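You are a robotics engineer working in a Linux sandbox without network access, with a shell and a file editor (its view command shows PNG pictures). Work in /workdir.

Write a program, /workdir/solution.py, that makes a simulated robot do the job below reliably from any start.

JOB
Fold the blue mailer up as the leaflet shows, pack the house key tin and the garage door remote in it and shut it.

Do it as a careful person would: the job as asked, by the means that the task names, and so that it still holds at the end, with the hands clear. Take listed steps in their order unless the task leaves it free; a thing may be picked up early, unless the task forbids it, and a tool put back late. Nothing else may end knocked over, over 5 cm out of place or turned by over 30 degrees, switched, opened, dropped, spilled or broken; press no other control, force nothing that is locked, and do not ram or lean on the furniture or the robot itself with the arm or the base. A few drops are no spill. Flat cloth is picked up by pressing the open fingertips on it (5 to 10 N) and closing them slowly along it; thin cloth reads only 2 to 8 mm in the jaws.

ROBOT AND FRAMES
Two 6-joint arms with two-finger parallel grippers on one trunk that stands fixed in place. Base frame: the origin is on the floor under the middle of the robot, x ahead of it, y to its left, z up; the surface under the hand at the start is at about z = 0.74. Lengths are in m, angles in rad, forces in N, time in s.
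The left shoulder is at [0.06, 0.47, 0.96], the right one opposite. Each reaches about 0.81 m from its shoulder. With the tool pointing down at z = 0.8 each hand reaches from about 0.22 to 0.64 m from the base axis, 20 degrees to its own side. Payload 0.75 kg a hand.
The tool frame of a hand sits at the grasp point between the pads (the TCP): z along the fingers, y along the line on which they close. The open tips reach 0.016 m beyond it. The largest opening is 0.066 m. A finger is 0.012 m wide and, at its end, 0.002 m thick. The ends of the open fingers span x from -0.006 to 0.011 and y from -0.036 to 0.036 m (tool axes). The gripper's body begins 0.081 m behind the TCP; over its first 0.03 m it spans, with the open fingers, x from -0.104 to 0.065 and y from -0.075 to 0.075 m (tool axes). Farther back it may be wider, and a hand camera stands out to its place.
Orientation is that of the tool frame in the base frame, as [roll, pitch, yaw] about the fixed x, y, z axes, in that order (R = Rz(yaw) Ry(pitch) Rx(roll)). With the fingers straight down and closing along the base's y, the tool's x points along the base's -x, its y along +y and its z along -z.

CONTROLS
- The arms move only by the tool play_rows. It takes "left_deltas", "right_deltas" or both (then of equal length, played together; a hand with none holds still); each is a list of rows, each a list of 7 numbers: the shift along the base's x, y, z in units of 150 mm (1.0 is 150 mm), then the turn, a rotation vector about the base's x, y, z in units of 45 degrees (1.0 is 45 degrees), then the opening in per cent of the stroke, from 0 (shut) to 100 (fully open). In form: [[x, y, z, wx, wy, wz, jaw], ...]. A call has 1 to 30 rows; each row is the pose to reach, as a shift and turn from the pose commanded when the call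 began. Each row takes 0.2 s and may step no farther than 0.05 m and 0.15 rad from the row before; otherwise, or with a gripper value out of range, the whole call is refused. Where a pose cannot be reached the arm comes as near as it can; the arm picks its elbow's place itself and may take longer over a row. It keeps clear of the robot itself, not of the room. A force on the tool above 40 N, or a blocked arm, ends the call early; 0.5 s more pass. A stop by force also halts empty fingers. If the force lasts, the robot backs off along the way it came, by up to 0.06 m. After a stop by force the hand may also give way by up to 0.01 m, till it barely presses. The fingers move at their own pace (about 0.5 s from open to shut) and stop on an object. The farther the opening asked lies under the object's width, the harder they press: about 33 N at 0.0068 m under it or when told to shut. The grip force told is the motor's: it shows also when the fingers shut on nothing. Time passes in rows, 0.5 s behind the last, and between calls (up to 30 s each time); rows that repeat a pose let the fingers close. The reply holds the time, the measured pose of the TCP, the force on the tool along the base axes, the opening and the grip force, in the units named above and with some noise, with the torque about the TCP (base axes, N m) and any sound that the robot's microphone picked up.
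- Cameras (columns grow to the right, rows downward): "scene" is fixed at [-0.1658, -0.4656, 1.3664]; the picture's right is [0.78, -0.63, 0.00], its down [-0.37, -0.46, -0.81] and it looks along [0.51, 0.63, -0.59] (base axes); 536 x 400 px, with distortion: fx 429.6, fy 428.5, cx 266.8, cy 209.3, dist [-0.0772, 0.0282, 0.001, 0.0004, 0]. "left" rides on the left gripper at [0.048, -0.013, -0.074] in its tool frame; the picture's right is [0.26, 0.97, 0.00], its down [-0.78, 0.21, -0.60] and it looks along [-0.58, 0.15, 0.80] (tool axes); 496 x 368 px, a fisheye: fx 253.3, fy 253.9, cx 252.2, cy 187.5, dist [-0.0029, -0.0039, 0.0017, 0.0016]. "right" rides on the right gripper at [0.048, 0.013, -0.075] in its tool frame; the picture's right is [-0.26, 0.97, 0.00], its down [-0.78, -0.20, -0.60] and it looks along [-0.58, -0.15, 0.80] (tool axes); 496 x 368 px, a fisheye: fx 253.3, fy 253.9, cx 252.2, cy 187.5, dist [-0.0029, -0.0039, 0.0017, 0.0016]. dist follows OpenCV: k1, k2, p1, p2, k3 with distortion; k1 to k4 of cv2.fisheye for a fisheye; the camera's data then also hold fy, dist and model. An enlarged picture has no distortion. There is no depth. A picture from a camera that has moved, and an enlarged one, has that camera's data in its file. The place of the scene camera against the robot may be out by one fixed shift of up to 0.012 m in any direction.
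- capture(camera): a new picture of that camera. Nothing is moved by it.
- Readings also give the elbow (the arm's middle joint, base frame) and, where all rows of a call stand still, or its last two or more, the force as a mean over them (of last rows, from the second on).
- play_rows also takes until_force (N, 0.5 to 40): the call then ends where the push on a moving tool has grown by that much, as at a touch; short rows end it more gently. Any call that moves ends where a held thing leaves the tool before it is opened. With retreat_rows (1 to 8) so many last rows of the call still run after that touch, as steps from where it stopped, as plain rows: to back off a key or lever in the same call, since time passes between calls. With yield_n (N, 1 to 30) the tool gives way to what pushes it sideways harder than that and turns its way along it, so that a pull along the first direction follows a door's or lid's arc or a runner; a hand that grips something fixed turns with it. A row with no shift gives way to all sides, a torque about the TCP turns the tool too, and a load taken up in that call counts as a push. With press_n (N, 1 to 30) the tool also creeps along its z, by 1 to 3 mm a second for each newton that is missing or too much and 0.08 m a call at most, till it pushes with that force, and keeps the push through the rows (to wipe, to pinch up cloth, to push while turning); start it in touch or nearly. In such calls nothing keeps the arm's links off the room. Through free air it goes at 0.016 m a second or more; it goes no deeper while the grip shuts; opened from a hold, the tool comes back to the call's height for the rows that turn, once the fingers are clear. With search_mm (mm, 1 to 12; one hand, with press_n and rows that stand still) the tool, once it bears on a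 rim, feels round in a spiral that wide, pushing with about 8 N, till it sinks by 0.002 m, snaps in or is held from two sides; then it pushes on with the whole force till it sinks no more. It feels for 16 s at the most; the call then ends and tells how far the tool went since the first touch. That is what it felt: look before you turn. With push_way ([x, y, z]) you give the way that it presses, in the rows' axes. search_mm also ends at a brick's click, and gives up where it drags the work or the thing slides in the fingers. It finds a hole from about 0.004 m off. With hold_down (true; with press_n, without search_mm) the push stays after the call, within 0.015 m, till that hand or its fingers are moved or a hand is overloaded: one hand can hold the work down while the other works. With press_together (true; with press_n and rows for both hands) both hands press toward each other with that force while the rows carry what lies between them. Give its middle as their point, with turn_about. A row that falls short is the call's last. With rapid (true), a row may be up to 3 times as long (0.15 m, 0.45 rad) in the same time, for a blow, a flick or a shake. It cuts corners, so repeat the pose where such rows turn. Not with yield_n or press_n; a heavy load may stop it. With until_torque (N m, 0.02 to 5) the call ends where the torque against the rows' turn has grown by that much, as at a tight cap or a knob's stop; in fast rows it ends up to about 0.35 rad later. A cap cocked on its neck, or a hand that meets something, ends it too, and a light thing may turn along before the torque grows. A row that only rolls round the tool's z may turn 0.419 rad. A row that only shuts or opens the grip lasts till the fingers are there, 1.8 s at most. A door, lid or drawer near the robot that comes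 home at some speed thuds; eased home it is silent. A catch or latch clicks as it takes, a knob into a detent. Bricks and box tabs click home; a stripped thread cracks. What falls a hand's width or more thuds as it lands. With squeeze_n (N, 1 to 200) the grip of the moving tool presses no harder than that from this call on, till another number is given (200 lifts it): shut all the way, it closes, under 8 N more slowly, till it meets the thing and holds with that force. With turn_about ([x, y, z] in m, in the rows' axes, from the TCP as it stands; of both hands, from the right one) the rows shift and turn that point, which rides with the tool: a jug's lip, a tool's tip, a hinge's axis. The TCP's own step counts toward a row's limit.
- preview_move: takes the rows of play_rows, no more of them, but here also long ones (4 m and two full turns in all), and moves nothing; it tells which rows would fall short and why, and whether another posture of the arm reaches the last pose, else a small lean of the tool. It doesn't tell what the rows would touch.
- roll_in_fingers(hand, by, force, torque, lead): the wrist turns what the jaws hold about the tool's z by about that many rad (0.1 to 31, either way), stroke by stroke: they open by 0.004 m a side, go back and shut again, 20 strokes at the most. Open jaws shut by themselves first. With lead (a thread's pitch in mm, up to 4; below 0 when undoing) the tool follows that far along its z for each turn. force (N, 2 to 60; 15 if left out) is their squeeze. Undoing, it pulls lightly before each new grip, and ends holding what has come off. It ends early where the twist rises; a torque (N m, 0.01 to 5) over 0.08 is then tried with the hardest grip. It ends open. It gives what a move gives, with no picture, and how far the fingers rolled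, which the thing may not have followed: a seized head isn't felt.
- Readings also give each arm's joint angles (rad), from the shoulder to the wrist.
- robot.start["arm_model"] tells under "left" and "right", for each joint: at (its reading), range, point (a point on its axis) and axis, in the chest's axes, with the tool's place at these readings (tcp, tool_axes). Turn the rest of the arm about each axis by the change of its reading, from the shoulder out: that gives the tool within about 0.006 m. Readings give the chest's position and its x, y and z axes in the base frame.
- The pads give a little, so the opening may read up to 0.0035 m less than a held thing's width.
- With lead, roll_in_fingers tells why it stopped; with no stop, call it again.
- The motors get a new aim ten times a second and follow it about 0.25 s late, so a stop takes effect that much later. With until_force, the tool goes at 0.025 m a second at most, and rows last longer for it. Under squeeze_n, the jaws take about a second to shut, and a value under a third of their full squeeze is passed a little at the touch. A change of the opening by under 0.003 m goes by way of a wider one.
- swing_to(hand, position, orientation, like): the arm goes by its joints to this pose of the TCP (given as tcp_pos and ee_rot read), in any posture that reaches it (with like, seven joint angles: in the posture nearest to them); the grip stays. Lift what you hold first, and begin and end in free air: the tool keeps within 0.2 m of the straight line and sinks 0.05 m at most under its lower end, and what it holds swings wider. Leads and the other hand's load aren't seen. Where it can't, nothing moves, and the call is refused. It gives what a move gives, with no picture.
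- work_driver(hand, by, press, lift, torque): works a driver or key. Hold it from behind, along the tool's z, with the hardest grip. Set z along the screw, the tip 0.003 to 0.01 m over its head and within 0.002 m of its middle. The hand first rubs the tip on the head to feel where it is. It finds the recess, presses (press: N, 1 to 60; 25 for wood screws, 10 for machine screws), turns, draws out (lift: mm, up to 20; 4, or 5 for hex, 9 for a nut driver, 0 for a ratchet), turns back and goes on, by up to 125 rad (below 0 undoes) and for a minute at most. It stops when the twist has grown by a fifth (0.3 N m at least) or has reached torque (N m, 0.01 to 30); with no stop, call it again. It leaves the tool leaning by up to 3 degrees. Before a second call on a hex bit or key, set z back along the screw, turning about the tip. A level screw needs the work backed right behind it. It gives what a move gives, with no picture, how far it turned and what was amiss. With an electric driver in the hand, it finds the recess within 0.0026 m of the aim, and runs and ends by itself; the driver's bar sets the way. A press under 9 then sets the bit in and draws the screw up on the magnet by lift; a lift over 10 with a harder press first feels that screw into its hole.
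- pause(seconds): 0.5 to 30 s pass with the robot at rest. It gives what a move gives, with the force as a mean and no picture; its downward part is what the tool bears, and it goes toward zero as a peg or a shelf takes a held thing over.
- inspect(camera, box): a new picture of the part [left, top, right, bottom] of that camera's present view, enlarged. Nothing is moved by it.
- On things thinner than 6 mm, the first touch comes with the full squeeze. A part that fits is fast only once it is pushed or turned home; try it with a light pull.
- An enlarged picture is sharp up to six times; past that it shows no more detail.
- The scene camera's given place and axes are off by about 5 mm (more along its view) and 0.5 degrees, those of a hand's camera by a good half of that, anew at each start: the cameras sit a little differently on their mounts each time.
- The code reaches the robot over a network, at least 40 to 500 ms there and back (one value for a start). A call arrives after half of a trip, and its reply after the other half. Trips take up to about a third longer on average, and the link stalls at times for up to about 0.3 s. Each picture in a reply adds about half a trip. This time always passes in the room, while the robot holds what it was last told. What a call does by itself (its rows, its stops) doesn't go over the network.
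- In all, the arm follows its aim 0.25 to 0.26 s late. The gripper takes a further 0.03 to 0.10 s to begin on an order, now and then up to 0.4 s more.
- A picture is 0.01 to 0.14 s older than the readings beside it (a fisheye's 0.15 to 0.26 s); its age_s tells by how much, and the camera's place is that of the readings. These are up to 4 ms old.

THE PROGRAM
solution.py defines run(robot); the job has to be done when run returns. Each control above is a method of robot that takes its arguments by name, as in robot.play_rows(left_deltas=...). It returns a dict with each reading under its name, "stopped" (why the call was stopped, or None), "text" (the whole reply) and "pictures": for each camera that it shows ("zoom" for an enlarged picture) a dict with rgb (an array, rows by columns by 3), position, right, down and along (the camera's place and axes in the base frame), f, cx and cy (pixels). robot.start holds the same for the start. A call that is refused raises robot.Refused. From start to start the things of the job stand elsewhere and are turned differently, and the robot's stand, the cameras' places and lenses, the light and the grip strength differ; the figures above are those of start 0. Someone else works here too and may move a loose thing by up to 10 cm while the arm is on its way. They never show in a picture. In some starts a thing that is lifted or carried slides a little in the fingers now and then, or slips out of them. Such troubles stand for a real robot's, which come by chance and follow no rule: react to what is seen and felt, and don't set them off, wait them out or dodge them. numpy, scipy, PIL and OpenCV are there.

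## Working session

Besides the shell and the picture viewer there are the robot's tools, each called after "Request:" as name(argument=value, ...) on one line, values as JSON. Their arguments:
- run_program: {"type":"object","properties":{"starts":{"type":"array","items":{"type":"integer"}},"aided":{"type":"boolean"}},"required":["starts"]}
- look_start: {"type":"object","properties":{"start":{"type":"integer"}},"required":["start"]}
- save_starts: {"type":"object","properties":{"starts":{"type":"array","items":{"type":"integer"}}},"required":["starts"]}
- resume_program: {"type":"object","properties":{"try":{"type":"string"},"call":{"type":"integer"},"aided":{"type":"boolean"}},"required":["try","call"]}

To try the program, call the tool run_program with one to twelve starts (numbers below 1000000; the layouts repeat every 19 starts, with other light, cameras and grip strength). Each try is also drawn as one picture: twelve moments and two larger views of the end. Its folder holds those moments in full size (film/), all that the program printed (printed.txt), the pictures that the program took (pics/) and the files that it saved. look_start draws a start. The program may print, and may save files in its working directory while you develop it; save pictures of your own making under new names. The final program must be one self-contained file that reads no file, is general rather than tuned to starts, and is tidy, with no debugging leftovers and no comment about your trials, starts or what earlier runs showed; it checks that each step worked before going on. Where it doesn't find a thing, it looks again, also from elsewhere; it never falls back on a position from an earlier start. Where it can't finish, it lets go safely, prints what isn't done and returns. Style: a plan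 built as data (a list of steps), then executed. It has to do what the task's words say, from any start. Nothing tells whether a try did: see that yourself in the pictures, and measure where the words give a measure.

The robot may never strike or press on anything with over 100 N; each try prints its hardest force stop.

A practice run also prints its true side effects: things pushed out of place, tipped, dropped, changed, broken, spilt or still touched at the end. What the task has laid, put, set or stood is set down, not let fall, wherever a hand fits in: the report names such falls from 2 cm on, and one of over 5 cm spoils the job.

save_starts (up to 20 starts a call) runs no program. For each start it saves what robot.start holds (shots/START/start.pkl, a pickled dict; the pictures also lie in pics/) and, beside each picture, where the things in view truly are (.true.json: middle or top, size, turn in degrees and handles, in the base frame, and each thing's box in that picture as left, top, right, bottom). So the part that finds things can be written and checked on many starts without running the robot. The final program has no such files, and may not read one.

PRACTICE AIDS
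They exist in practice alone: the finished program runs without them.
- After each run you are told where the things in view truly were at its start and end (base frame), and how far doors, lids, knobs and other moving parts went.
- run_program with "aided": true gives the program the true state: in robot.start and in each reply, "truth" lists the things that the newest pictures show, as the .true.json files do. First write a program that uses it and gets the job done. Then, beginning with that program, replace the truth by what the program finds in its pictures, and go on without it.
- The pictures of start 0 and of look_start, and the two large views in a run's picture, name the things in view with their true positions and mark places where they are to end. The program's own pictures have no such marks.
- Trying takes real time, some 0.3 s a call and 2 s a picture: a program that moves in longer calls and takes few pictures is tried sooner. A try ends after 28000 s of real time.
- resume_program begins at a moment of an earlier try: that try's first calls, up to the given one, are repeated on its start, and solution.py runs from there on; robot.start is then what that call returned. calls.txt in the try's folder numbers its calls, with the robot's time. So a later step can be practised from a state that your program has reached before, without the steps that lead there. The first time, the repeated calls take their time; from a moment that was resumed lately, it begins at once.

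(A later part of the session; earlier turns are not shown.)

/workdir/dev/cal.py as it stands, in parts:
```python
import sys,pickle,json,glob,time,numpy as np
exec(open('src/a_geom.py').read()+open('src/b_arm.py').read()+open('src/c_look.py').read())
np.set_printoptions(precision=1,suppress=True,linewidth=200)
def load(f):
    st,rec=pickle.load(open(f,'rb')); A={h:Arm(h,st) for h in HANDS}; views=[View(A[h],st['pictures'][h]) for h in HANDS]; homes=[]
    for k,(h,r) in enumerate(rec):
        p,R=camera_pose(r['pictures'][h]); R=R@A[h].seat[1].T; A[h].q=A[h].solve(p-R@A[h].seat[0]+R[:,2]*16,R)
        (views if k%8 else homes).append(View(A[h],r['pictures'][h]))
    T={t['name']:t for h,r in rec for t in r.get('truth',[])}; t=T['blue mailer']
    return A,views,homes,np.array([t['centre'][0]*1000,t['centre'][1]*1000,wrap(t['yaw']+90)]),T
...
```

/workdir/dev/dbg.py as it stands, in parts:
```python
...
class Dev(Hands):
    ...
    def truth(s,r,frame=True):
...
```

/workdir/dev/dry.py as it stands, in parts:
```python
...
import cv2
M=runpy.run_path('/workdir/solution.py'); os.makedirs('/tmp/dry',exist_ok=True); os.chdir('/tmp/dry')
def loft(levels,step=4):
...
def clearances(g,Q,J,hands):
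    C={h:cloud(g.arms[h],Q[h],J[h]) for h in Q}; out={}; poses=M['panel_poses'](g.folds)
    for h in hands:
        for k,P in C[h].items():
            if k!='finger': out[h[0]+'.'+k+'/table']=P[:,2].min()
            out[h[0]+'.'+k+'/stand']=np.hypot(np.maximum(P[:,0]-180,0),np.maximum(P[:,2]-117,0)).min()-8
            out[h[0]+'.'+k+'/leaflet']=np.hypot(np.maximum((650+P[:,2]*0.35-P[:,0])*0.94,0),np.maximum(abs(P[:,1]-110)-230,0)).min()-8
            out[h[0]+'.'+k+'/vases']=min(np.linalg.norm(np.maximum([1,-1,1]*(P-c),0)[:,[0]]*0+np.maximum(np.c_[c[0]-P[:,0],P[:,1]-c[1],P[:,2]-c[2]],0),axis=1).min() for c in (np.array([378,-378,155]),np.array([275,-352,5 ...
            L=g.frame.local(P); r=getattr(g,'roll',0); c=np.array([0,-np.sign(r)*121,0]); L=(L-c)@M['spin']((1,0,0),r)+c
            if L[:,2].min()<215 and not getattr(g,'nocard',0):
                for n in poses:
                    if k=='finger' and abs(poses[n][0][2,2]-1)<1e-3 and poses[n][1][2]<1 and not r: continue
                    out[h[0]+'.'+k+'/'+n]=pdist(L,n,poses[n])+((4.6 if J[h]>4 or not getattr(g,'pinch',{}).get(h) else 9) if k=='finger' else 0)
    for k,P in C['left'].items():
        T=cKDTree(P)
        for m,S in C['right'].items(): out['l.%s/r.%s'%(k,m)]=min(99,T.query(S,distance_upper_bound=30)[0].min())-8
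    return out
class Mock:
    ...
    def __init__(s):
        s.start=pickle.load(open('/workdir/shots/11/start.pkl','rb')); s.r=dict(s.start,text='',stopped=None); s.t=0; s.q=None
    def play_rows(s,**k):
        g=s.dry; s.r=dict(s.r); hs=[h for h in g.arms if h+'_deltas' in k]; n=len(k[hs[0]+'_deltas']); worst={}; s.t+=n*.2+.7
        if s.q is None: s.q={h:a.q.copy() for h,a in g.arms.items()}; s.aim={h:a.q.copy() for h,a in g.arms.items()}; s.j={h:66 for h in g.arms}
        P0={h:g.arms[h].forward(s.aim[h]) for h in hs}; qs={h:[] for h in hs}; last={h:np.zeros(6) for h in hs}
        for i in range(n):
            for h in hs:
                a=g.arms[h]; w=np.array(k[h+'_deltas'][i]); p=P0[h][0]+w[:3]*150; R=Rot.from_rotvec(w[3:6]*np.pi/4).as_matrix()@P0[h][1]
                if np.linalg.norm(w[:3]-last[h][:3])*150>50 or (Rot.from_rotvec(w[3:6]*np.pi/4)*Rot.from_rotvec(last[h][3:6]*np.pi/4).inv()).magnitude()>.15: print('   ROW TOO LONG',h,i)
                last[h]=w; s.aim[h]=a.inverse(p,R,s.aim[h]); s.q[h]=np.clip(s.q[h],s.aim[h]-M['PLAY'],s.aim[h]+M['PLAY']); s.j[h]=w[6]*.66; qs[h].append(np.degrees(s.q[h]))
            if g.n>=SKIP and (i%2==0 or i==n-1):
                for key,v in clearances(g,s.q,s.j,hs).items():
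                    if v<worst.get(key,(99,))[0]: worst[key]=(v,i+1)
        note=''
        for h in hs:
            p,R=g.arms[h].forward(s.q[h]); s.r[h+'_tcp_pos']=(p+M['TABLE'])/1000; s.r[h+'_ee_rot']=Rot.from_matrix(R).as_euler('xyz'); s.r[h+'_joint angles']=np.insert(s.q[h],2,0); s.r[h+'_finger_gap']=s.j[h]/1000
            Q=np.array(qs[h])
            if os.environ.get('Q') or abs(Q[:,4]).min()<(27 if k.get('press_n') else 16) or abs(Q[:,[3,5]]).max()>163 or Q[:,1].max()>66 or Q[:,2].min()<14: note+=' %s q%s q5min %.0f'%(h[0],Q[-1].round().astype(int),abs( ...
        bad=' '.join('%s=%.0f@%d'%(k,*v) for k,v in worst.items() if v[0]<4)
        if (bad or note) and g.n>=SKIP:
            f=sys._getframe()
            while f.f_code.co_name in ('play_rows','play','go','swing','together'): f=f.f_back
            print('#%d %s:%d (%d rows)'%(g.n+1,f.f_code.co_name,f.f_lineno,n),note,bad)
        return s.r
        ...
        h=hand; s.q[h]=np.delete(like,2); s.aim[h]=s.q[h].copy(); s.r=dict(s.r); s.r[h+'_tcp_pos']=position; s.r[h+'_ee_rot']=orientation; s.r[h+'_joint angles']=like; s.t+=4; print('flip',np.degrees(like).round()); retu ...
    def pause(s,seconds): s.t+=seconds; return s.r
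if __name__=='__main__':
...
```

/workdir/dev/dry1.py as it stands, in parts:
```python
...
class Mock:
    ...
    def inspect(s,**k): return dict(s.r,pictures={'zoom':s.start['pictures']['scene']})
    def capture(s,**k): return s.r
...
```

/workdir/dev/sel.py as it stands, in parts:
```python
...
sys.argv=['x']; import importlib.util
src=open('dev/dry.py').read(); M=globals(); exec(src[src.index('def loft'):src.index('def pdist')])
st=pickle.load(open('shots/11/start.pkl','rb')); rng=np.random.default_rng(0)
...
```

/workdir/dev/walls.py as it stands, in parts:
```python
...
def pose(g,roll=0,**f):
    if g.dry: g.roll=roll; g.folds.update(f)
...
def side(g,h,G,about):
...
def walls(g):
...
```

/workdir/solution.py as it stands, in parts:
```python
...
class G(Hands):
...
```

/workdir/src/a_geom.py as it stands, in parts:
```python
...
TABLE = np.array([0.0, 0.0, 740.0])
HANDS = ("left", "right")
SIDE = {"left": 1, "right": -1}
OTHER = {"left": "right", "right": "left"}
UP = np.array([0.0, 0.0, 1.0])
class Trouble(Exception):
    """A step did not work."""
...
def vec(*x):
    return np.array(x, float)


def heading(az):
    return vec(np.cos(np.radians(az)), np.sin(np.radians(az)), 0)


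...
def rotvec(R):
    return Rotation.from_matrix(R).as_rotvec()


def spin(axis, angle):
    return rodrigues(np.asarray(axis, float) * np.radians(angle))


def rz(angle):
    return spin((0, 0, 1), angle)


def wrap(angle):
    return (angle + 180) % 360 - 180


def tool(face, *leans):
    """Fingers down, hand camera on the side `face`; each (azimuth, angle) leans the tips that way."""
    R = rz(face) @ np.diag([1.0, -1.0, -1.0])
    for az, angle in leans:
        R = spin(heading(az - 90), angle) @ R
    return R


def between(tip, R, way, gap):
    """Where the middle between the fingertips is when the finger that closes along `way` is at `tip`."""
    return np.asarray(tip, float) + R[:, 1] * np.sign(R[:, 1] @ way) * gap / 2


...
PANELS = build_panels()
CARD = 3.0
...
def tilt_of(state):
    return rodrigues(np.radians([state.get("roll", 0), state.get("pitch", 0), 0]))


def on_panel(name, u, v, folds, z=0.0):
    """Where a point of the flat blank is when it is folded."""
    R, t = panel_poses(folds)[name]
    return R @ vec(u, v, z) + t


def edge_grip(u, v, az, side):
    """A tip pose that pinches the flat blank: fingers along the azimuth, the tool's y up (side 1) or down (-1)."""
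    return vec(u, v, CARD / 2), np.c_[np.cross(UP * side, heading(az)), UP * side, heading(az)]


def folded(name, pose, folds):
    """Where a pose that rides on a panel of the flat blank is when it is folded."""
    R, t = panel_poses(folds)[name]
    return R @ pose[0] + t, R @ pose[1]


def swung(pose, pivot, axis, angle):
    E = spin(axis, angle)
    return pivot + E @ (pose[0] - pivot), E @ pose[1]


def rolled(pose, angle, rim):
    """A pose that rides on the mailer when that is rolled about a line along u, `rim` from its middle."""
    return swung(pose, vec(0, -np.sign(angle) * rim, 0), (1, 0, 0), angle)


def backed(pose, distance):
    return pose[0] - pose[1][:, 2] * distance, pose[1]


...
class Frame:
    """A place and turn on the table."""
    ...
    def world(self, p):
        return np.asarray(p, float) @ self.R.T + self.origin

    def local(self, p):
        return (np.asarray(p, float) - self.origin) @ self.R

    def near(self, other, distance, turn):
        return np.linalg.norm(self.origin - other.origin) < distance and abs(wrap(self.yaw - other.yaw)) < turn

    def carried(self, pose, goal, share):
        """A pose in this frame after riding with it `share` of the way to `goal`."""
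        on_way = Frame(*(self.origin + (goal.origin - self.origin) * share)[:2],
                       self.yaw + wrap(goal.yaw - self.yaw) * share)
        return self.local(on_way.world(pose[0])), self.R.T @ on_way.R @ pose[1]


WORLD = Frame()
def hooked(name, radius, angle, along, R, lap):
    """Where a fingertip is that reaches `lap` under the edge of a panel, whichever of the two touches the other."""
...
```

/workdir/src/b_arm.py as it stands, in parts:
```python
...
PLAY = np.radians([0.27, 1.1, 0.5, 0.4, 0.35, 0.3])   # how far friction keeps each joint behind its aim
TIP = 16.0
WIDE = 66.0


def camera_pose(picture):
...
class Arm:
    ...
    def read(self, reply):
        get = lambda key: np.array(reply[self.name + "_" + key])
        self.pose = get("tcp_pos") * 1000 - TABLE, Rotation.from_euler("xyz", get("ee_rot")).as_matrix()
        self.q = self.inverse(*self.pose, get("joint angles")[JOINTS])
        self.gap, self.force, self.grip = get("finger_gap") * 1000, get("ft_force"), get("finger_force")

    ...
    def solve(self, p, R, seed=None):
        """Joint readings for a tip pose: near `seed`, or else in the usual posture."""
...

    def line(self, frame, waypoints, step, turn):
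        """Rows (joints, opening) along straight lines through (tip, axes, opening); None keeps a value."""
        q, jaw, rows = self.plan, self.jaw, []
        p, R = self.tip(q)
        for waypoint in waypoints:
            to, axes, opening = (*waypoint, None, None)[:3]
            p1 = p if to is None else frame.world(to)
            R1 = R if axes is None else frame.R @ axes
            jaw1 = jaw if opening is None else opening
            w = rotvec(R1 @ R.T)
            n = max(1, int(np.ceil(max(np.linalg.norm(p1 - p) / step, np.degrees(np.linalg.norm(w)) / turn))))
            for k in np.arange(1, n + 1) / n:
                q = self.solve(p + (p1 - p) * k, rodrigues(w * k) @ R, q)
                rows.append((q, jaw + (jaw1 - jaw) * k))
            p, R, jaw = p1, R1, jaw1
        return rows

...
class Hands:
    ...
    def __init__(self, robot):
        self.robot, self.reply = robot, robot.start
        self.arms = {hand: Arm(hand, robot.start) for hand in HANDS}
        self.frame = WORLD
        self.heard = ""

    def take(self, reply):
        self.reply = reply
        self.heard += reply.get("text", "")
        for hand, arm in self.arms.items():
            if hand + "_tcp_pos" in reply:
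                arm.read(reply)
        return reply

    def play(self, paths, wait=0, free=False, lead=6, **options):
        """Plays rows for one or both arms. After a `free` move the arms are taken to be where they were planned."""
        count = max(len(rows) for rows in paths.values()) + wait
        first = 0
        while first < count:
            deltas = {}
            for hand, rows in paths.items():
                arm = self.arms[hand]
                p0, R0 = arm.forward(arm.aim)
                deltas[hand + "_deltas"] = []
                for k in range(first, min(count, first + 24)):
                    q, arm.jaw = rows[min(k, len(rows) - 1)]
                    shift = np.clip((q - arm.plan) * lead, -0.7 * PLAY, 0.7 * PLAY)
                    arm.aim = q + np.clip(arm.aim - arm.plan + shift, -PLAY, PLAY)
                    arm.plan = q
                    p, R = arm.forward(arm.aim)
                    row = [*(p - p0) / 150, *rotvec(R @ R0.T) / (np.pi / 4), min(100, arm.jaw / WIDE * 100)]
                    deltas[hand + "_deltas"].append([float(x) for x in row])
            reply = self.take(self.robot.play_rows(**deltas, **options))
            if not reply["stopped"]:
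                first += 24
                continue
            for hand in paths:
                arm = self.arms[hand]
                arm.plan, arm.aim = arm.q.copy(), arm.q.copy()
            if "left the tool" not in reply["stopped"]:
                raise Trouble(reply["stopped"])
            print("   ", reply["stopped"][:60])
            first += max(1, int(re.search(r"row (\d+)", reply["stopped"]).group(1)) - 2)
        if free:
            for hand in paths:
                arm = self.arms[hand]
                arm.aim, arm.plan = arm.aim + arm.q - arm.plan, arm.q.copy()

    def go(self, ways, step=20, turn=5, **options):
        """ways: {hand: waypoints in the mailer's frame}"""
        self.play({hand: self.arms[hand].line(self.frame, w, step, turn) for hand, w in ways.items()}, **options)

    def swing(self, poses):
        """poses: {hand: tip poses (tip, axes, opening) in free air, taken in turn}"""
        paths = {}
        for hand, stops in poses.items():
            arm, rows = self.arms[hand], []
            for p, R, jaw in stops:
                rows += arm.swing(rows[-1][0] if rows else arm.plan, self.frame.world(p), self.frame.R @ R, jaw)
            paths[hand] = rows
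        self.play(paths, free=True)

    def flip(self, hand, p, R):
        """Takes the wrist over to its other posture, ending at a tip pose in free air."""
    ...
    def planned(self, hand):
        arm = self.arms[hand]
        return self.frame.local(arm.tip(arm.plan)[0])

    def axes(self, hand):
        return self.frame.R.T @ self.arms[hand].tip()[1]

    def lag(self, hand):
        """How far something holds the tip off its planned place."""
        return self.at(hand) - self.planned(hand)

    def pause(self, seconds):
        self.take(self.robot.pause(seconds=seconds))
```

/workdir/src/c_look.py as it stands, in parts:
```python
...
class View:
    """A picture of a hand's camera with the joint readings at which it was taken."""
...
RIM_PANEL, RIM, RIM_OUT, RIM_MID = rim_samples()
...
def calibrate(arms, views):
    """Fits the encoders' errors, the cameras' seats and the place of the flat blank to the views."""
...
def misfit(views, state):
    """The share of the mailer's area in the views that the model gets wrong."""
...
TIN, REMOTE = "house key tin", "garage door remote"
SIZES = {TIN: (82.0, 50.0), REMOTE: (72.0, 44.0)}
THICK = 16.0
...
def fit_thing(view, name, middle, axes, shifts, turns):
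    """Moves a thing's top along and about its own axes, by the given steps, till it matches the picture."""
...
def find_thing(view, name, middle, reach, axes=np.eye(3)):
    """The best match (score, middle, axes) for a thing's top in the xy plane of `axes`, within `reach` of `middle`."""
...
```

```bash
cd /workdir && python3 - <<'E'
s=open('src/b_arm.py').read()
s=s.replace('''            print("   ", reply["stopped"][:60])
''','')
s=s.replace('''        self.robot, self.reply = robot, robot.start
''','''        self.robot = robot
''').replace('''        self.reply = reply
        self.heard += reply.get("text", "")
        for hand, arm in self.arms.items():
            if hand + "_tcp_pos" in reply:
                arm.read(reply)
''','''        self.clicked |= "click" in reply["text"]
        for arm in self.arms.values():
            arm.read(reply)
''').replace('self.heard = ""','self.clicked = False')
s=s.replace('''    def swing(self, poses):
        """poses: {hand: tip poses (tip, axes, opening) in free air, taken in turn}"""
''','''    def move(self, hand, *waypoints, **options):
        self.go({hand: waypoints}, **options)

    def together(self, stops, step, turn):
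        """Both hands pass each stop, {hand: waypoint}, at the same moment."""
        paths = {hand: [] for hand in stops[0]}
        for stop in stops:
            fine = {hand: self.arms[hand].line(self.frame, [w], step / 3, turn / 3, *paths[hand][-1:])
                    for hand, w in stop.items()}
            count = -(-max(len(rows) for rows in fine.values()) // 3)
            for hand, rows in fine.items():
                paths[hand] += [rows[-(-k * len(rows) // count) - 1] for k in range(1, count + 1)]
        self.play(paths)

    def swing(self, poses, frame=None, **options):
        """poses: {hand: tip poses (tip, axes, opening) in free air, taken in turn}"""
        frame = frame or self.frame
''').replace('''self.frame.world(p), self.frame.R @ R, jaw)
            paths[hand] = rows
        self.play(paths, free=True)
''','''frame.world(p), frame.R @ R, jaw)
            paths[hand] = rows
        self.play(paths, free=True, **options)

    def take_up_play(self, hand, way, count):
        """Slowly leads the joints for a move along `way`, without moving yet."""
        arm = self.arms[hand]
        p, R = arm.tip(arm.plan)
        lead = np.clip(arm.aim - arm.plan + 6 * (arm.solve(p + self.frame.R @ way, R, arm.plan) - arm.plan), -PLAY, PLAY)
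        aims = np.linspace(arm.aim, arm.plan + lead, count + 1)[1:]
        origin = arm.forward(arm.aim)
        reply = self.take(self.robot.play_rows(**{hand + "_deltas": [arm.row(origin, aim) for aim in aims]}))
        arm.aim = aims[-1]
        if reply["stopped"]:
            arm.halt()
            raise Trouble(reply["stopped"])

    def press(self, hands, force, rows=7, **options):
        self.go({hand: [(None,)] for hand in hands}, wait=rows, press_n=force, push_way=DOWN, free=True, **options)

    def jaws(self, hand, opening, wait=2):
        self.move(hand, (None, None, opening), wait=wait)
''')
s=s.replace('''    def line(self, frame, waypoints, step, turn):''','''    def row(self, origin, aim):
        p, R = self.forward(aim)
        row = [*(p - origin[0]) / 150, *rotvec(R @ origin[1].T) / (np.pi / 4), min(100, self.jaw / WIDE * 100)]
        return [float(x) for x in row]

    def halt(self):
        self.plan, self.aim = self.q.copy(), self.q.copy()

    def line(self, frame, waypoints, step, turn, start=None):''').replace("        q, jaw, rows = self.plan, self.jaw, []\n","        (q, jaw), rows = start or (self.plan, self.jaw), []\n")
s=s.replace("                p0, R0 = arm.forward(arm.aim)\n","                origin = arm.forward(arm.aim)\n").replace('''                    p, R = arm.forward(arm.aim)
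                    row = [*(p - p0) / 150, *rotvec(R @ R0.T) / (np.pi / 4), min(100, arm.jaw / WIDE * 100)]
                    deltas[hand + "_deltas"].append([float(x) for x in row])
''','''                    deltas[hand + "_deltas"].append(arm.row(origin, arm.aim))
''').replace('''                arm = self.arms[hand]
                arm.plan, arm.aim = arm.q.copy(), arm.q.copy()
''','''                self.arms[hand].halt()
''').replace("WIDE = 66.0\n","WIDE = 66.0\nDOWN = [0, 0, -1]\n")
s=s.replace('''    def axes(self, hand):
        return self.frame.R.T @ self.arms[hand].tip()[1]
''','''    def pose(self, hand):
        return self.at(hand), self.frame.R.T @ self.arms[hand].tip()[1]
''')
open('src/b_arm.py','w').write(s)
E
cat > src/d_job.py <<'E'


# ---------------------------------------------------------------- the job

# Views for calibrating: x, distance to the hand's own side, z, camera side, lean azimuth, lean.
SURVEY = [(450, 90, 130, 15, 15, 60), (460, 80, 100, 60, -45, 30), (400, 180, 120, 75, -150, 40),
          (370, 20, 140, -165, -120, 60), (330, 50, 150, -60, -90, 60), (400, 130, 120, -135, -135, 50),
          (310, 20, 140, 180, 30, 30)]
# Where the mailer lies for each part of the work, so that both arms reach it well.
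FLAT_PLACE, BACK_PLACE = Frame(392, -5, 0), Frame(348, -10, 38)
SIDE_PLACE = {"left": Frame(375, 10, -10), "right": Frame(375, 25, 5)}
LID_PLACE = Frame(375, 10, -9)
FETCHER = {TIN: "left", REMOTE: "right"}


def require(condition, complaint):
    if not condition:
        raise Trouble(complaint)


class Eyes(Hands):
    """Keeps track of the mailer (`state`: its place and the angle of each crease) and finds the things."""

    def __init__(self, robot):
        super().__init__(robot)
        self.state = dict.fromkeys(list(PANELS)[1:], 0.0)
        self.holder = None

    def believe(self, state):
        self.state.update(state)
        self.frame = Frame(self.state["x"], self.state["y"], self.state["yaw"])

    def picture(self, hand):
        return View(self.arms[hand], self.robot.capture(camera=hand)["pictures"][hand])

    def aside(self, *hands):
        self.swing({hand: [(vec(350, 280 * SIDE[hand], 200), tool(180, (-45 * SIDE[hand], 10)), WIDE)]
                    for hand in hands}, WORLD)

    def outlook(self, hand, target):
        az = -65 * SIDE[hand]
        p = self.frame.world(target) - heading(az) * 120 + UP * 140
        return np.clip(p, (270, -300, 0), (470, 400, 260)), tool(az + 180, (az, 20)), WIDE

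    def look(self, movers=(), target=(0, 0, 30), folds=None, cameras=HANDS, tilted=False):
        """Measures the mailer. The `movers` first go to see it well; folds: {crease: (angle expected, spread)}."""
        folds = folds or {}
        self.state.update({name: angle for name, (angle, _) in folds.items()}, z=0, roll=0, pitch=0)
        spreads = {"x": 20, "y": 20, "yaw": 8, **{name: 3 for name in PANELS if abs(self.state.get(name, 0)) > 4},
                   **{name: spread for name, (_, spread) in folds.items()},
                   **({"z": 8, "roll": 5, "pitch": 5} if tilted else {})}
        for _ in range(3):
            if movers:
                self.swing({hand: [self.outlook(hand, target)] for hand in movers}, WORLD)
            self.pause(0.5)
            views, before = [self.picture(hand) for hand in cameras], self.frame
            state, self.doubt = fit_mailer(views, self.state, spreads)
            self.believe(state)
            self.misfit = misfit(views, state)
            if self.misfit < 0.2 and (not movers or self.frame.near(before, 50, 25)):
                return
        raise Trouble("the mailer does not look as it should")

    def look_round(self, **what):
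        """A look with every hand that is free."""
        self.look([hand for hand in HANDS if hand != self.holder], **what)

    def survey(self):
        views = [View(arm, self.robot.start["pictures"][hand]) for hand, arm in self.arms.items()]
        for _ in range(3):
            self.aside(*HANDS)
            for hand, s in SIDE.items():
                for x, y, z, face, az, lean in SURVEY:
                    self.swing({hand: [(vec(x, 40 + s * y, z), tool(s * face, (s * az, lean)), WIDE)]}, WORLD, wait=4)
                    views.append(self.picture(hand))
                self.aside(hand)
            place, errors, _ = calibrate(list(self.arms.values()), views)
            if sum(len(e) > 30 and np.median(abs(e)) < 0.8 for e in errors) >= len(views) - 2:
                return self.believe(place)
            views = []
        raise Trouble("the views of the blank do not agree")

    def see_thing(self, hand, name, middle, reach):
        """The middle and long axis (azimuth) of the thing's top, if this hand's camera sees it there."""
        score, p, R = find_thing(self.picture(hand), name, middle, reach)
        if score > (0.55 if name == TIN else 0.82):
            return p, np.degrees(np.arctan2(R[1, 0], R[0, 0]))

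    def search(self, name):
        hand = FETCHER[name]
        s = SIDE[hand]
        for x, y in ((360, 330), (300, 230), (440, 230), (440, 430), (280, 430), (360, 90)):
            p = vec(x, s * y if s > 0 else -0.8 * y, 230)
            self.swing({hand: [(p, tool(s * 165, (-s * 15, 0)), WIDE)]}, WORLD, wait=4)
            if found := self.see_thing(hand, name, vec(p[0] + 50, p[1], THICK), 190):
                return found
        raise Trouble("the %s is not to be seen" % name)


class Walls(Eyes):
    """Turns the blank into a tray."""

    def rise(self, hands, height):
        self.go({hand: [(self.planned(hand) + UP * height,)] for hand in hands}, step=15, free=True)

    def touch_down(self, spots, force, **options):
        self.go({hand: [(p + UP * 22,)] for hand, p in spots.items()}, free=True)
        self.go({hand: [(p + UP * 2,)] for hand, p in spots.items()}, step=10)
        self.press(spots, force, **options)

    def drag(self, goal):
        """Slides the flat blank with shut fingers pressed on its side walls."""
        for _ in range(4):
            self.look_round(target=(20, 0, 0))
            if self.frame.near(goal, 22, 6) and abs(self.frame.origin[0] - goal.origin[0]) < 11:
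                return
            spots = {}
            for hand, s in SIDE.items():
                reach = lambda p: np.linalg.norm((self.frame.world(p) - self.arms[hand].points[0])[:2])
                spot = min((vec(u, s * v, CARD) for u in (-30, 0, 30) for v in (90, 115, 150, 185)),
                           key=lambda p: max(reach(p), 540) + max(310 - self.frame.world(p)[0], 0)
                           + np.hypot(p[0], s * p[1] - 115) / 10)
                if reach(spot) < 600:
                    spots[hand] = spot
            require(spots, "the blank is out of reach")
            if len(spots) == 1:
                self.aside(OTHER[min(spots)])
            self.swing({hand: [(p + UP * 90, tool(180), 0)] for hand, p in spots.items()})
            self.touch_down(spots, 8)
            ways = {hand: [self.frame.carried(self.pose(hand), goal, k) for k in (0.25, 0.5, 0.75, 1)] for hand in spots}
            for part in (slice(None), slice(3, None)):
                self.go({hand: way[part] for hand, way in ways.items()}, step=8, turn=3, wait=2, free=True,
                        press_n=8, push_way=DOWN)
            self.rise(spots, 60)
            self.believe(dict(x=goal.origin[0], y=goal.origin[1], yaw=goal.yaw))
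        raise Trouble("the blank does not slide to its place")

    def arch(self):
        """Squeezes the front ears toward each other till one buckles down and props up the front edge."""
        way = {hand: heading(-116 * s) for hand, s in SIDE.items()}
        axes = {hand: tool(154 * s, (-124 * s, 14)) for hand, s in SIDE.items()}
        pad = lambda hand, v, z: between(vec(-84, SIDE[hand] * (v + 2.6), z), axes[hand], way[hand], WIDE)
        self.swing({hand: [(pad(hand, 132, 60), axes[hand], WIDE)] for hand in HANDS})
        self.go({hand: [(pad(hand, 132, z),) for z in (10, 5, 1)] for hand in HANDS}, step=15)
        self.press(HANDS, 6)
        low = {hand: (self.at(hand) - pad(hand, 122, 0))[2] for hand in HANDS}
        for squeeze in (10, 14, 18, 21, 24, 27):
            self.go({hand: [(pad(hand, 122 - squeeze, low[hand]),)] for hand in HANDS}, step=2, wait=1,
                    press_n=6, push_way=DOWN)
            if sum((pad(hand, 122, 0) - self.at(hand))[1] * s for hand, s in SIDE.items()) > 38:
                break
        self.go({hand: [(self.planned(hand) + vec(0, s * (squeeze + 12), z),) for z in (2, 50)]
                 for hand, s in SIDE.items()}, step=8, free=True)

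    def front_gaps(self):
        """How high the front edge stands off the table on each side."""
        self.look_round(target=(-50, 0, 0), tilted=True, folds={
            name: (self.state[name], 25) for name in ("left front ear", "right front ear")})
        return {hand: self.state["z"] + (tilt_of(self.state) @ on_panel("front", -104, 45 * s, self.state))[2]
                for hand, s in SIDE.items()}

    def fold_front(self):
        if self.state["front"] > 60:
            return
        if not any(abs(self.state[hand + " front ear"]) > 15 for hand in HANDS):
            self.drag(FLAT_PLACE)
            self.arch()
        gaps = self.front_gaps()
        hand = max(gaps, key=gaps.get)
        require(gaps[hand] > 8, "the front edge has not come up")
        s, other, forward = SIDE[hand], OTHER[hand], heading(0)
        axes = lambda lean, aside=0: tool(90 * s, (0, lean), (90 * s, aside))
        under = lambda u, z, lean: (between(vec(u, 45 * s, z), axes(lean), forward, WIDE), axes(lean), WIDE)

        def stroke(angle):
            R = axes(np.interp(angle, (15, 50, 138), (32, 18, 12)), np.interp(angle, (40, 138), (0, -15)))
            jaw = np.interp(angle, (15, 50, 100), (66, 40, 28))
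            tip = hooked("front", 58, angle, 45 * s, R, 11) + forward * np.interp(angle, (30, 70), (5, 0))
            return between(tip, R, forward, jaw), R, jaw

        holding, spot = tool(90 * s, (115 * s, 36)), vec(22, -5 * s, 8)
        self.swing({other: [(vec(50, -90 * s, 100), holding, 0)]})
        self.swing({hand: [under(-108, 70, 22)]})
        self.move(hand, under(-112, 20, 23), step=10, free=True)
        self.move(hand, under(-111, 4, 24), under(-101, 3, 28), under(-90, 3, 33), step=6)
        self.swing({other: [(spot + UP * 50, holding, 0)]})
        self.touch_down({other: spot}, 13, hold_down=True)
        self.move(hand, under(-94, 3, 33), step=3)
        self.take_up_play(hand, UP * 10, 6)
        self.move(hand, *map(stroke, (20, 30, 45, 60, 75, 90, 105, 120, 138)), step=8)
        self.move(hand, (None,), wait=22, press_n=14, free=True)
        self.move(hand, *[stroke(angle)[:1] for angle in (120, 100, 80, 65)], step=12, free=True)
        self.take_up_play(other, UP * 10, 4)
        self.move(other, (self.planned(other) + UP * 22,), step=8)
        self.move(other, (vec(70, -70 * s, 110),), free=True)
        self.rise([hand], 60)
        self.look_round(target=(-30, 0, 20), folds={
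            "front": (78, 25), "left front ear": (-30, 20), "right front ear": (-30, 20)})
        require(self.state["front"] > 60, "the front wall has not stayed up")

    def pinch(self, hand, what):
        self.jaws(hand, 0, wait=3)
        require(0.8 < self.arms[hand].gap < 4.5, "the %s is not between the fingers" % what)

    def let_go(self):
        if hand := self.holder:
            self.holder = None
            self.jaws(hand, 30)
            self.move(hand, backed(self.pose(hand), 60), free=True)

    def hold(self, hand, goal, along=48, lean=24):
        """Takes the mailer by its front wall, holds that upright and brings it to `goal`."""
        s = SIDE[hand]
        grip = edge_grip(-80, along * s, -lean * s, s)
        if self.holder != hand or self.arms[hand].gap < 0.8:
            self.let_go()
            self.look_round(folds={"front": (self.state["front"], 8)})
            self.swing({hand: [(*backed(folded("front", grip, self.state), 45), 30)]})
            self.look(cameras=[OTHER[hand], hand])
            self.move(hand, folded("front", grip, self.state), step=8)
            self.holder = hand
            self.pinch(hand, "front wall")
        for _ in range(3):
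            self.aside(OTHER[hand])
            upright = swung(self.pose(hand), vec(-46.5, 0, CARD / 2), (0, 1, 0), 90 - self.front_tilt(hand))
            p, R = upright[0] * (1, 1, 0) + UP * min(upright[0][2], 36), upright[1]
            self.move(hand, *[self.frame.carried((p + UP * 2, R), goal, k) for k in (0, 0.5, 1)], step=10, turn=4)
            self.believe(dict(x=goal.origin[0], y=goal.origin[1], yaw=goal.yaw, front=90))
            self.move(hand, (p, R), free=True)
            self.move(hand, (p - UP, R))
            self.look_round()
            require(self.arms[hand].gap > 0.8 and abs(self.at(hand)[0] + 46.5) < 9, "the front wall has slipped away")
            if self.frame.near(goal, 15, 6):
                return
        raise Trouble("the mailer does not follow the hand")

    def front_tilt(self, hand):
        """The angle of the front wall, from the fingers that pinch it."""
        normal = self.pose(hand)[1][:, 1] * SIDE[hand]
        return np.degrees(np.arctan2(normal[0], normal[2]))

    def fold_back(self):
        """The left hand pinches a corner of the lid and pushes it in, so that the back wall folds far over."""
        if self.state["back"] > 80:
            return
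        self.hold("right", BACK_PLACE, 45, 15)
        level = swung(self.pose("right"), vec(-46.5, 0, CARD / 2), (0, 1, 0), 5)
        front = lambda roll: rolled(level, roll, 121)
        corner = lambda back, slope, roll=0: rolled(
            folded("lid", edge_grip(176, 50, -135, -1), {"back": back, "lid": slope - back}), roll, 121)
        self.move("right", *map(front, (0, 11, 22)), step=8, turn=3)
        p, R = corner(0, 0, 22)
        self.swing({"left": [(p - R[:, 2] * 60 + UP * 40, R, 50)]})
        self.move("left", backed((p, R), 50), free=True)
        self.move("left", (p,), step=8)
        self.pinch("left", "lid")
        self.together([{"right": front(roll), "left": corner(back, slope, roll)} for back, slope, roll in (
            (15, 25, 18), (30, 42, 9), (45, 50, 2), (60, 52, 0), (75, 52, 0), (90, 52, 0), (105, 52, 0), (120, 52, 0),
            (135, 55, 0), (150, 55, 0))], step=8, turn=4)
        p, R = corner(150, 55)
        for _ in range(2):
            p = p + (corner(150, 55)[0] - self.at("left") + (self.at("right") - level[0]) * (1, 0, 0)) * (1, 0, 1)
            self.move("left", (p, R), step=8)
        self.pause(22)
        self.pause(22)
        self.move("left", corner(135, 50), corner(120, 45), corner(100, 42), corner(92, 40), step=8, turn=4)
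        self.jaws("left", 30)
        self.move("left", backed(corner(92, 40), 50), free=True)
        self.look_round(target=(50, 0, 40), folds={"back": (90, 20), "lid": (-55, 20), "left back ear": (-10, 8),
                                                   "right back ear": (-10, 8)})
        require(self.state["back"] > 80, "the back wall has not stayed up")

    def fold_ear(self, hand, wall):
        """A shut finger sweeps the ear in, far enough for it to stay."""
        s, w, name = SIDE[hand], 1 if wall == "back" else -1, "%s %s ear" % (hand, wall)
        if self.state[name] > 55:
            return
        if self.holder != OTHER[hand]:
            self.hold(OTHER[hand], SIDE_PLACE[hand])

        def sweep(angle, off=4):
            az = -90 + w * np.interp(angle, (0, 150), (-15, 15))
            return (on_panel(name, 63.5 * w, 110.8 * s, {**self.state, name: angle}, -off),
                    tool((az + 180) * s, (az * s, 50)))

        first = self.state[name]
        p, R = sweep(first, 22)
        self.swing({hand: [(p - R[:, 2] * 60 + UP * 10, R, 0)]})
        self.move(hand, backed((p, R), 25), free=True)
        self.move(hand, (p,), step=10)
        self.move(hand, *map(sweep, np.linspace(first + 10, 152, 8)), step=8)
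        self.move(hand, *map(sweep, (130, 110, 90, 70)), (sweep(70)[0] + vec(0, 35 * s, 35),), step=12, free=True)
        self.look_round(target=(0, 50 * s, 25), folds={name: (72, 30), wall: (self.state[wall], 6)})
        require(self.state[name] > 55, "the %s has not stayed in" % name)

    def fold_side(self, hand):
        """Stands the outer wall up, rolls the inner wall over the ears and presses its tab home."""
        s, other = SIDE[hand], OTHER[hand]
        if self.holder != other:
            self.hold(other, SIDE_PLACE[hand])
        rim = 84 if self.state[other + " outer"] > 45 else 121
        level, roll = self.pose(other), s * 24 * 288 / (204 + rim)
        axes = lambda lean: tool(180, (-90 * s, lean))
        creases = lambda outer, total: {hand + " outer": outer, hand + " top": (total - outer) / 2,
                                        hand + " inner": (total - outer) / 2}

        def stroke(outer, total, lean, jaw, lap, off):
            tip = on_panel(hand + " inner", 14, s * (204 - lap), creases(outer, total), -off)
            return between(tip, axes(lean), vec(0, s, 0), jaw), axes(lean), jaw

        self.swing({hand: [(vec(-75, 165 * s, 110), axes(60), 0)]})
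        self.move(other, rolled(level, roll / 2, rim), rolled(level, roll, rim), step=8, turn=3)
        self.move(hand, (vec(-75, 160 * s, 62), axes(66)), free=True)
        self.move(hand, (vec(14, 158 * s, 62),), step=12)
        self.together([{other: rolled(level, roll / 2, rim), hand: (vec(14, 154 * s, 68),)},
                       {other: level, hand: stroke(46, 50, 66, 0, 26, 3)}], step=6, turn=3)
        self.move(hand, *[stroke(*row) for row in (
            (60, 65, 58, 0, 25, 2), (75, 80, 48, 0, 24, 2), (88, 97, 36, 12, 23, 2), (90, 125, 28, 30, 23, 1),
            (91, 155, 20, 42, 23, 1), (92, 180, 12, 46, 24, 1), (92, 210, 6, 42, 22, 1), (91, 235, 0, 36, 18, 1),
            (90, 250, -5, 27, 13, 1))], step=6, turn=4)
        self.jaws(hand, 0, wait=3)
        self.clicked, gap, z = False, self.arms[hand].gap, self.planned(hand)[2]
        self.move(hand, (vec(14, 77 * s, z), axes(5)), turn=2, wait=1)
        self.move(hand, (vec(14, 79 * s, z - 2), axes(-8)), turn=2, wait=1)
        self.move(hand, (None, axes(-2), 22), wait=2)
        self.move(hand, (vec(14, 79 * s, 80), axes(6), 26), (vec(8, 68 * s, 82), axes(55), 0), free=True)
        self.move(hand, (vec(8, 66 * s, 66),), step=8)
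        self.press([hand], 12, rows=9)
        self.move(hand, (vec(14, 100 * s, 110),), free=True)
        self.believe({hand + " " + part: 90 for part in ("front ear", "back ear", "top", "inner")})
        self.look_round(target=(0, 40 * s, 30), folds={hand + " outer": (90, 20), "back": (self.state["back"], 6)})
        require(self.clicked and self.state[hand + " outer"] > 78, "the %s tab has not clicked home" % hand)


class Job(Walls):
    """Packs the tray and shuts it."""

    def pick(self, name):
        """Lifts the thing. Returns how far its middle lies off the fingers along the tool's x."""
        hand, width = FETCHER[name], SIZES[name][1]
        middle, az = self.search(name)
        for _ in range(4):
            home = self.arms[hand].points[0] - middle
            face = min(az, az + 180, key=lambda a: abs(wrap(a - np.degrees(np.arctan2(home[1], home[0])))))
            self.swing({hand: [(middle + UP * 60, tool(face), WIDE)]}, WORLD, wait=4)
            before, (middle, az) = middle, self.see_thing(hand, name, middle, 120) or self.search(name)
            if np.linalg.norm(middle - before) < 15:
                break
        face += wrap(2 * (az - face)) / 2
        spot, R = self.frame.local(middle * (1, 1, 0)), self.frame.R.T @ tool(face)
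        self.move(hand, (spot + UP * 30, R), free=True)
        self.move(hand, (spot + UP * 7,), step=10)
        self.jaws(hand, 0, wait=4)
        require(-5 < self.arms[hand].gap - width < 3, "the %s is not between the fingers" % name)
        self.move(hand, (spot + UP * 140,), free=True)

    def in_hand(self, name):
        """The middle of the held thing's underside and its axes, in the tool's axes from the fingertips."""
        hand = FETCHER[name]
        self.pause(0.5)
        require(self.arms[hand].gap > SIZES[name][1] - 5, "the %s has slipped out" % name)
        view, (tip, R) = self.picture(hand), self.arms[hand].tip()
        score, p, axes = max((fit_thing(view, name, tip + R @ vec(x, 0, -9), R @ spin((1, 0, 0), 180) @ rz(yaw),
                                        (4, 0.5, 3), (0, 5, 0)) for yaw in (0, 180) for x in (-20, -10, 0, 10, 20)),
                             key=lambda match: match[0])
        return score, (p - axes[:, 2] * THICK - tip) @ R, R.T @ axes

    def clear_away(self, name, spot):
        """Moves a thing to `spot` if the blank lies near it or will come near it."""
        middle, _ = self.search(name)
        places = [self.frame, FLAT_PLACE, BACK_PLACE, *SIDE_PLACE.values()]
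        rims = [place.world(self.frame.carried((p, np.eye(3)), FLAT_PLACE, k)[0] if k else p)
                for place in places for k in ((0, 0.3, 0.6) if place is self.frame else (0,)) for p in RIM[::6]]
        if np.linalg.norm((np.array(rims) - middle)[:, :2], axis=1).min() > 65:
            return
        hand = FETCHER[name]
        self.pick(name)
        self.swing({hand: [(vec(*spot, 100), tool(180 - 10 * SIDE[hand]), 0)]}, WORLD)
        self.in_hand(name)
        p = self.frame.local(vec(*spot, 0))
        self.move(hand, (p + UP * 30,), free=True)
        self.move(hand, (p + UP * 7,), step=8)
        self.jaws(hand, WIDE)
        self.rise([hand], 100)

    def settle(self):
        """Has the mailer stand free at the place for packing and shutting."""
        self.let_go()
        self.look_round()
        if not self.frame.near(LID_PLACE, 22, 8):
            self.hold("right", LID_PLACE)
            self.let_go()
            self.look_round()

    def pack(self, name, v):
        """Sets the thing down against the back wall, at v; the hand leans so that its outer finger clears the side."""
        hand, (length, width) = FETCHER[name], SIZES[name]
        self.settle()
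        self.pick(name)
        self.look([OTHER[hand]], cameras=[OTHER[hand]])
        self.aside(OTHER[hand])
        R = tool(0, (90 * np.sign(v), 15))
        self.swing({hand: [(vec(0, v * 0.6, 120), R, 0)]})
        score, offset, axes = self.in_hand(name)
        at = lambda u, v, z: (vec(u, v, z) - R @ (offset * (1, 0, 1)),)
        low, back = CARD + 1 + width / 2 * np.sin(np.radians(15)), 45 - length / 2
        self.move(hand, at(0, v * 0.6, 66), free=True)
        self.move(hand, at(0, v * 0.6, 66), free=True)
        self.move(hand, at(0, v * 0.7, 40), at(0, v, low + 5), at(back + 1, v, low), step=8)
        self.jaws(hand, width + 7, wait=3)
        self.move(hand, at(back, v * 0.9, 36), at(back, v * 0.5, 110), step=12, free=True)
        self.look_round()
        found = self.see_thing(hand, name, self.frame.world((0, v, CARD + THICK)), 40) \
            or self.see_thing(OTHER[hand], name, self.frame.world((0, v, CARD + THICK)), 40)
        require(found, "the %s does not lie in the mailer" % name)

    def lid_angles(self, spread):
        return {name: (self.state[name], spread) for name in ("back", "lid")}

    def raise_lid(self):
        """The left hand takes the lid by its left wing and stands it up."""
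        self.settle()
        self.look_round(target=(80, 0, 60), folds=self.lid_angles(8))
        wing = lambda back, slope, angle: folded("left wing", edge_grip(157, 100, -90, -1),
                                                 {"back": back, "lid": slope - back, "left wing": angle})
        back, slope = self.state["back"], self.state["back"] + self.state["lid"]
        p, R = wing(back, slope, 0)[0], wing(back, slope, 28)[1]
        self.swing({"left": [(*backed((p, R), 60), 50)]})
        self.move("left", backed((p, R), 40), free=True)
        self.move("left", (p,), step=10)
        self.move("left", (*wing(back, slope, 20), 0), step=4)
        self.pinch("left", "left wing")
        self.move("left", *[wing(back + (90 - back) * k, slope + (82 - slope) * k, 20) for k in (0.25, 0.5, 0.75, 1)],
                  step=8, turn=4)
        self.look(["right"], target=(46, -30, 90), cameras=["right"],
                  folds={"back": (90, 6), "lid": (-8, 8), "left wing": (20, 4)})

    def wing_sweep(self, hand, skew, angle, gap=None):
        """One finger is behind the lid, the other sweeps the wing round."""
        s, height = SIDE[hand], 32 * np.sin(np.radians(angle))
        gap = gap or height + 10
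        p = vec(160, s * (72 + 32 * np.cos(np.radians(angle))), CARD / 2 + height - gap / 2)
        return *folded("lid", (p, edge_grip(0, 0, -(90 + skew) * s, -s)[1]), self.state), gap

    def fold_wing(self, hand, skew):
        """Turns the wing in by its end, then clamps it flat on the lid; that hand then holds the lid."""
        s, name = SIDE[hand], hand + " wing"
        end = lambda angle: folded(name, edge_grip(162, 102 * s, -153 * s, -s), {**self.state, name: angle})
        first = self.state[name]
        self.swing({hand: [(*backed(end(first), 60), 30)]})
        self.move(hand, backed(end(first), 35), free=True)
        self.move(hand, end(first), step=10)
        self.pinch(hand, name)
        self.move(hand, *map(end, np.linspace(first, 120, 9)[1:]), step=8, turn=6)
        self.move(hand, *map(end, (100, 80, 60)), step=12, turn=8)
        self.jaws(hand, 30)
        self.move(hand, backed(end(60), 45), free=True)
        self.state[name] = 60
        p, R, _ = self.wing_sweep(hand, skew, 45, 42)
        if skew < 20:
            self.swing({hand: [(vec(0, 200 * s, 190), tool(180, (-90 * s, 50)), 42)]})
            self.flip(hand, vec(0, 200 * s, 190), R)
        self.swing({hand: [(p + vec(0, 30 * s, 0) - R[:, 2] * 30, R, 42)]})
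        self.move(hand, (p + vec(0, 15 * s, 0),), free=True)
        self.move(hand, *[self.wing_sweep(hand, skew, angle, 42 if angle < 100 else None)
                          for angle in (45, 60, 75, 90, 105, 120, 135, 150)], step=6)
        self.move(hand, (on_panel("lid", 160, 46 * s, self.state, CARD), R, 0), step=4, wait=3)
        self.state[name] = 172
        require(3.5 < self.arms[hand].gap < 9, "the %s is not clamped on the lid" % name)

    def fold_wings(self):
        self.raise_lid()
        self.fold_wing("right", 40)
        self.jaws("left", 30)
        self.move("left", backed(self.pose("left"), 45), free=True)
        self.state["left wing"] = 10
        self.fold_wing("left", 8)
        way = [self.wing_sweep("right", 40, angle) for angle in (150, 130, 110, 90, 75)]
        self.move("right", *way, (way[-1][0] + vec(0, -25, 25),), step=10, free=True)
        self.look(["right"], target=(46, -30, 90), cameras=["right"], folds={**self.lid_angles(5), "right wing": (100, 15)})
        require(self.state["right wing"] > 85, "the right wing has not stayed in")

    def tuck(self):
        """The left hand brings the lid over; the right folds the flap under and steers it in behind the front wall."""
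        creases = lambda slope, flap=0: {"back": 90, "lid": slope - 90, "flap": flap}
        grip = vec(160, 46, CARD), edge_grip(0, 0, -98, -1)[1]
        clamp = lambda slope: folded("lid", grip, creases(slope))
        on_flap = lambda slope, flap, radius, off=1: (on_panel("flap", 194.4 + radius, 12, creases(slope, flap), -off),
                                                      tool(180, (0, np.interp(flap, (0, 110), (0, 22))), (90, 12)))
        on_lid = lambda slope, off=0: (on_panel("lid", 180, -8, creases(slope), -off), tool(180, (90, 12)))
        self.move("left", *map(clamp, np.linspace(self.state["back"] + self.state["lid"], 138, 6)[1:]), step=8, turn=4)
        self.look(cameras=["right"], folds={"back": (90, 3), "lid": (48, 5)})
        p, R = on_flap(138, 0, 30, 15)
        self.swing({"right": [(p + UP * 30, R, 0)]})
        self.move("right", (p,), free=True)
        self.move("right", *[on_flap(138, flap, 32 - flap / 15) for flap in range(0, 121, 15)], step=6)
        self.together([{"left": clamp(slope), "right": on_flap(slope, flap, radius)}
                       for slope, flap, radius in ((144, 120, 24), (150, 117, 23), (156, 112, 22))], step=4, turn=2)
        p = on_flap(156, 95, 22)[0]
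        self.move("right", (p,), (p + UP * 45,), step=10, free=True)
        self.believe(creases(156, 105))
        self.move("right", on_lid(156, 22), on_lid(156), step=8)
        p, R = clamp(156)
        up = on_lid(156, 1)[0] - on_lid(156)[0]
        self.move("left", (p + up * 3, R, 16), wait=2)
        self.move("left", (p + up * 3 - R[:, 2] * 60,), (p + up * 20 - R[:, 2] * 70,), step=8, free=True)
        self.move("right", *map(on_lid, (162, 168, 174, 180)), step=4)
        self.believe({**creases(180, 90), "left wing": 95})
        self.press(["right"], 10, rows=9, hold_down=True)
        for _ in range(3):
            self.pause(30)
        self.rise(["right"], 70)
        self.look(["right"], cameras=["right"], folds={"lid": (88, 10)})
        require(self.state["back"] + self.state["lid"] > 175, "the lid does not stay shut")

    def withdraw(self):
        """Opens both hands and takes them clear."""
        self.let_go()
        for hand, arm in self.arms.items():
            if self.at(hand)[2] < 150:
                self.jaws(hand, min(WIDE, arm.gap + 20))
                self.move(hand, backed(self.pose(hand), 50), free=True)
                self.rise([hand], 50)


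# ---------------------------------------------------------------- the plan

PLAN = [
    ("find the blank", Job.survey),
    ("clear the tin out of the way", Job.clear_away, TIN, (420, 420)),
    ("clear the remote out of the way", Job.clear_away, REMOTE, (380, -305)),
    ("fold the front wall up", Job.fold_front),
    ("fold the back wall up", Job.fold_back),
    ("fold the left back ear in", Job.fold_ear, "left", "back"),
    ("fold the left front ear in", Job.fold_ear, "left", "front"),
    ("fold the right back ear in", Job.fold_ear, "right", "back"),
    ("fold the right front ear in", Job.fold_ear, "right", "front"),
    ("fold the right side", Job.fold_side, "right"),
    ("fold the left side", Job.fold_side, "left"),
    ("pack the tin", Job.pack, TIN, -28),
    ("pack the remote", Job.pack, REMOTE, 31),
    ("fold the wings in", Job.fold_wings),
    ("tuck the flap in and shut the lid", Job.tuck),
]


def run(robot):
    job = Job(robot)
    for index, (title, step, *arguments) in enumerate(PLAN):
        try:
            step(job, *arguments)
        except (Trouble, robot.Refused) as trouble:
            print("Could not %s: %s" % (title, trouble))
            print("Not done:", "; ".join(entry[0] for entry in PLAN[index:]))
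            return job.withdraw()
E
cat > dev/over.py <<'E'


# ---------------------------------------------------------------- development overlay
import pickle,json,sys,glob,copy,traceback
np.set_printoptions(precision=0,suppress=True,linewidth=200)
def tname(n): return n[12:].replace(' wall top',' top').replace(' wall','').replace('lid wing','wing').replace('tuck ','')
def short(n): return ''.join(w[0] for w in n.split()).upper() if ' ' in n else n
def caller():
    f=sys._getframe(2)
    while f.f_code.co_name in ('look','look_round','play','go','move','swing','together','jaws','press','take','pause','rise','touch_down'): f=f.f_back
    return f.f_code.co_name
class Spy:
    def __init__(s,r): s.r=r; s.n=0; s.start=r.start; s.Refused=r.Refused; s.truth={}; s.t=0
    def __getattr__(s,k):
        def call(**a):
            s.n+=1; r=getattr(s.r,k)(**a); s.t=r.get('t',s.t)
            for t in r.get('truth') or []: s.truth[t['name']]=t
            for w in ('click','thud','crack'):
                if w in r.get('text',''): LOG('   sound #%d %s'%(s.n,w))
            if r.get('stopped'): LOG('   stop #%d %s'%(s.n,r['stopped'][:110]))
            return r
        return call
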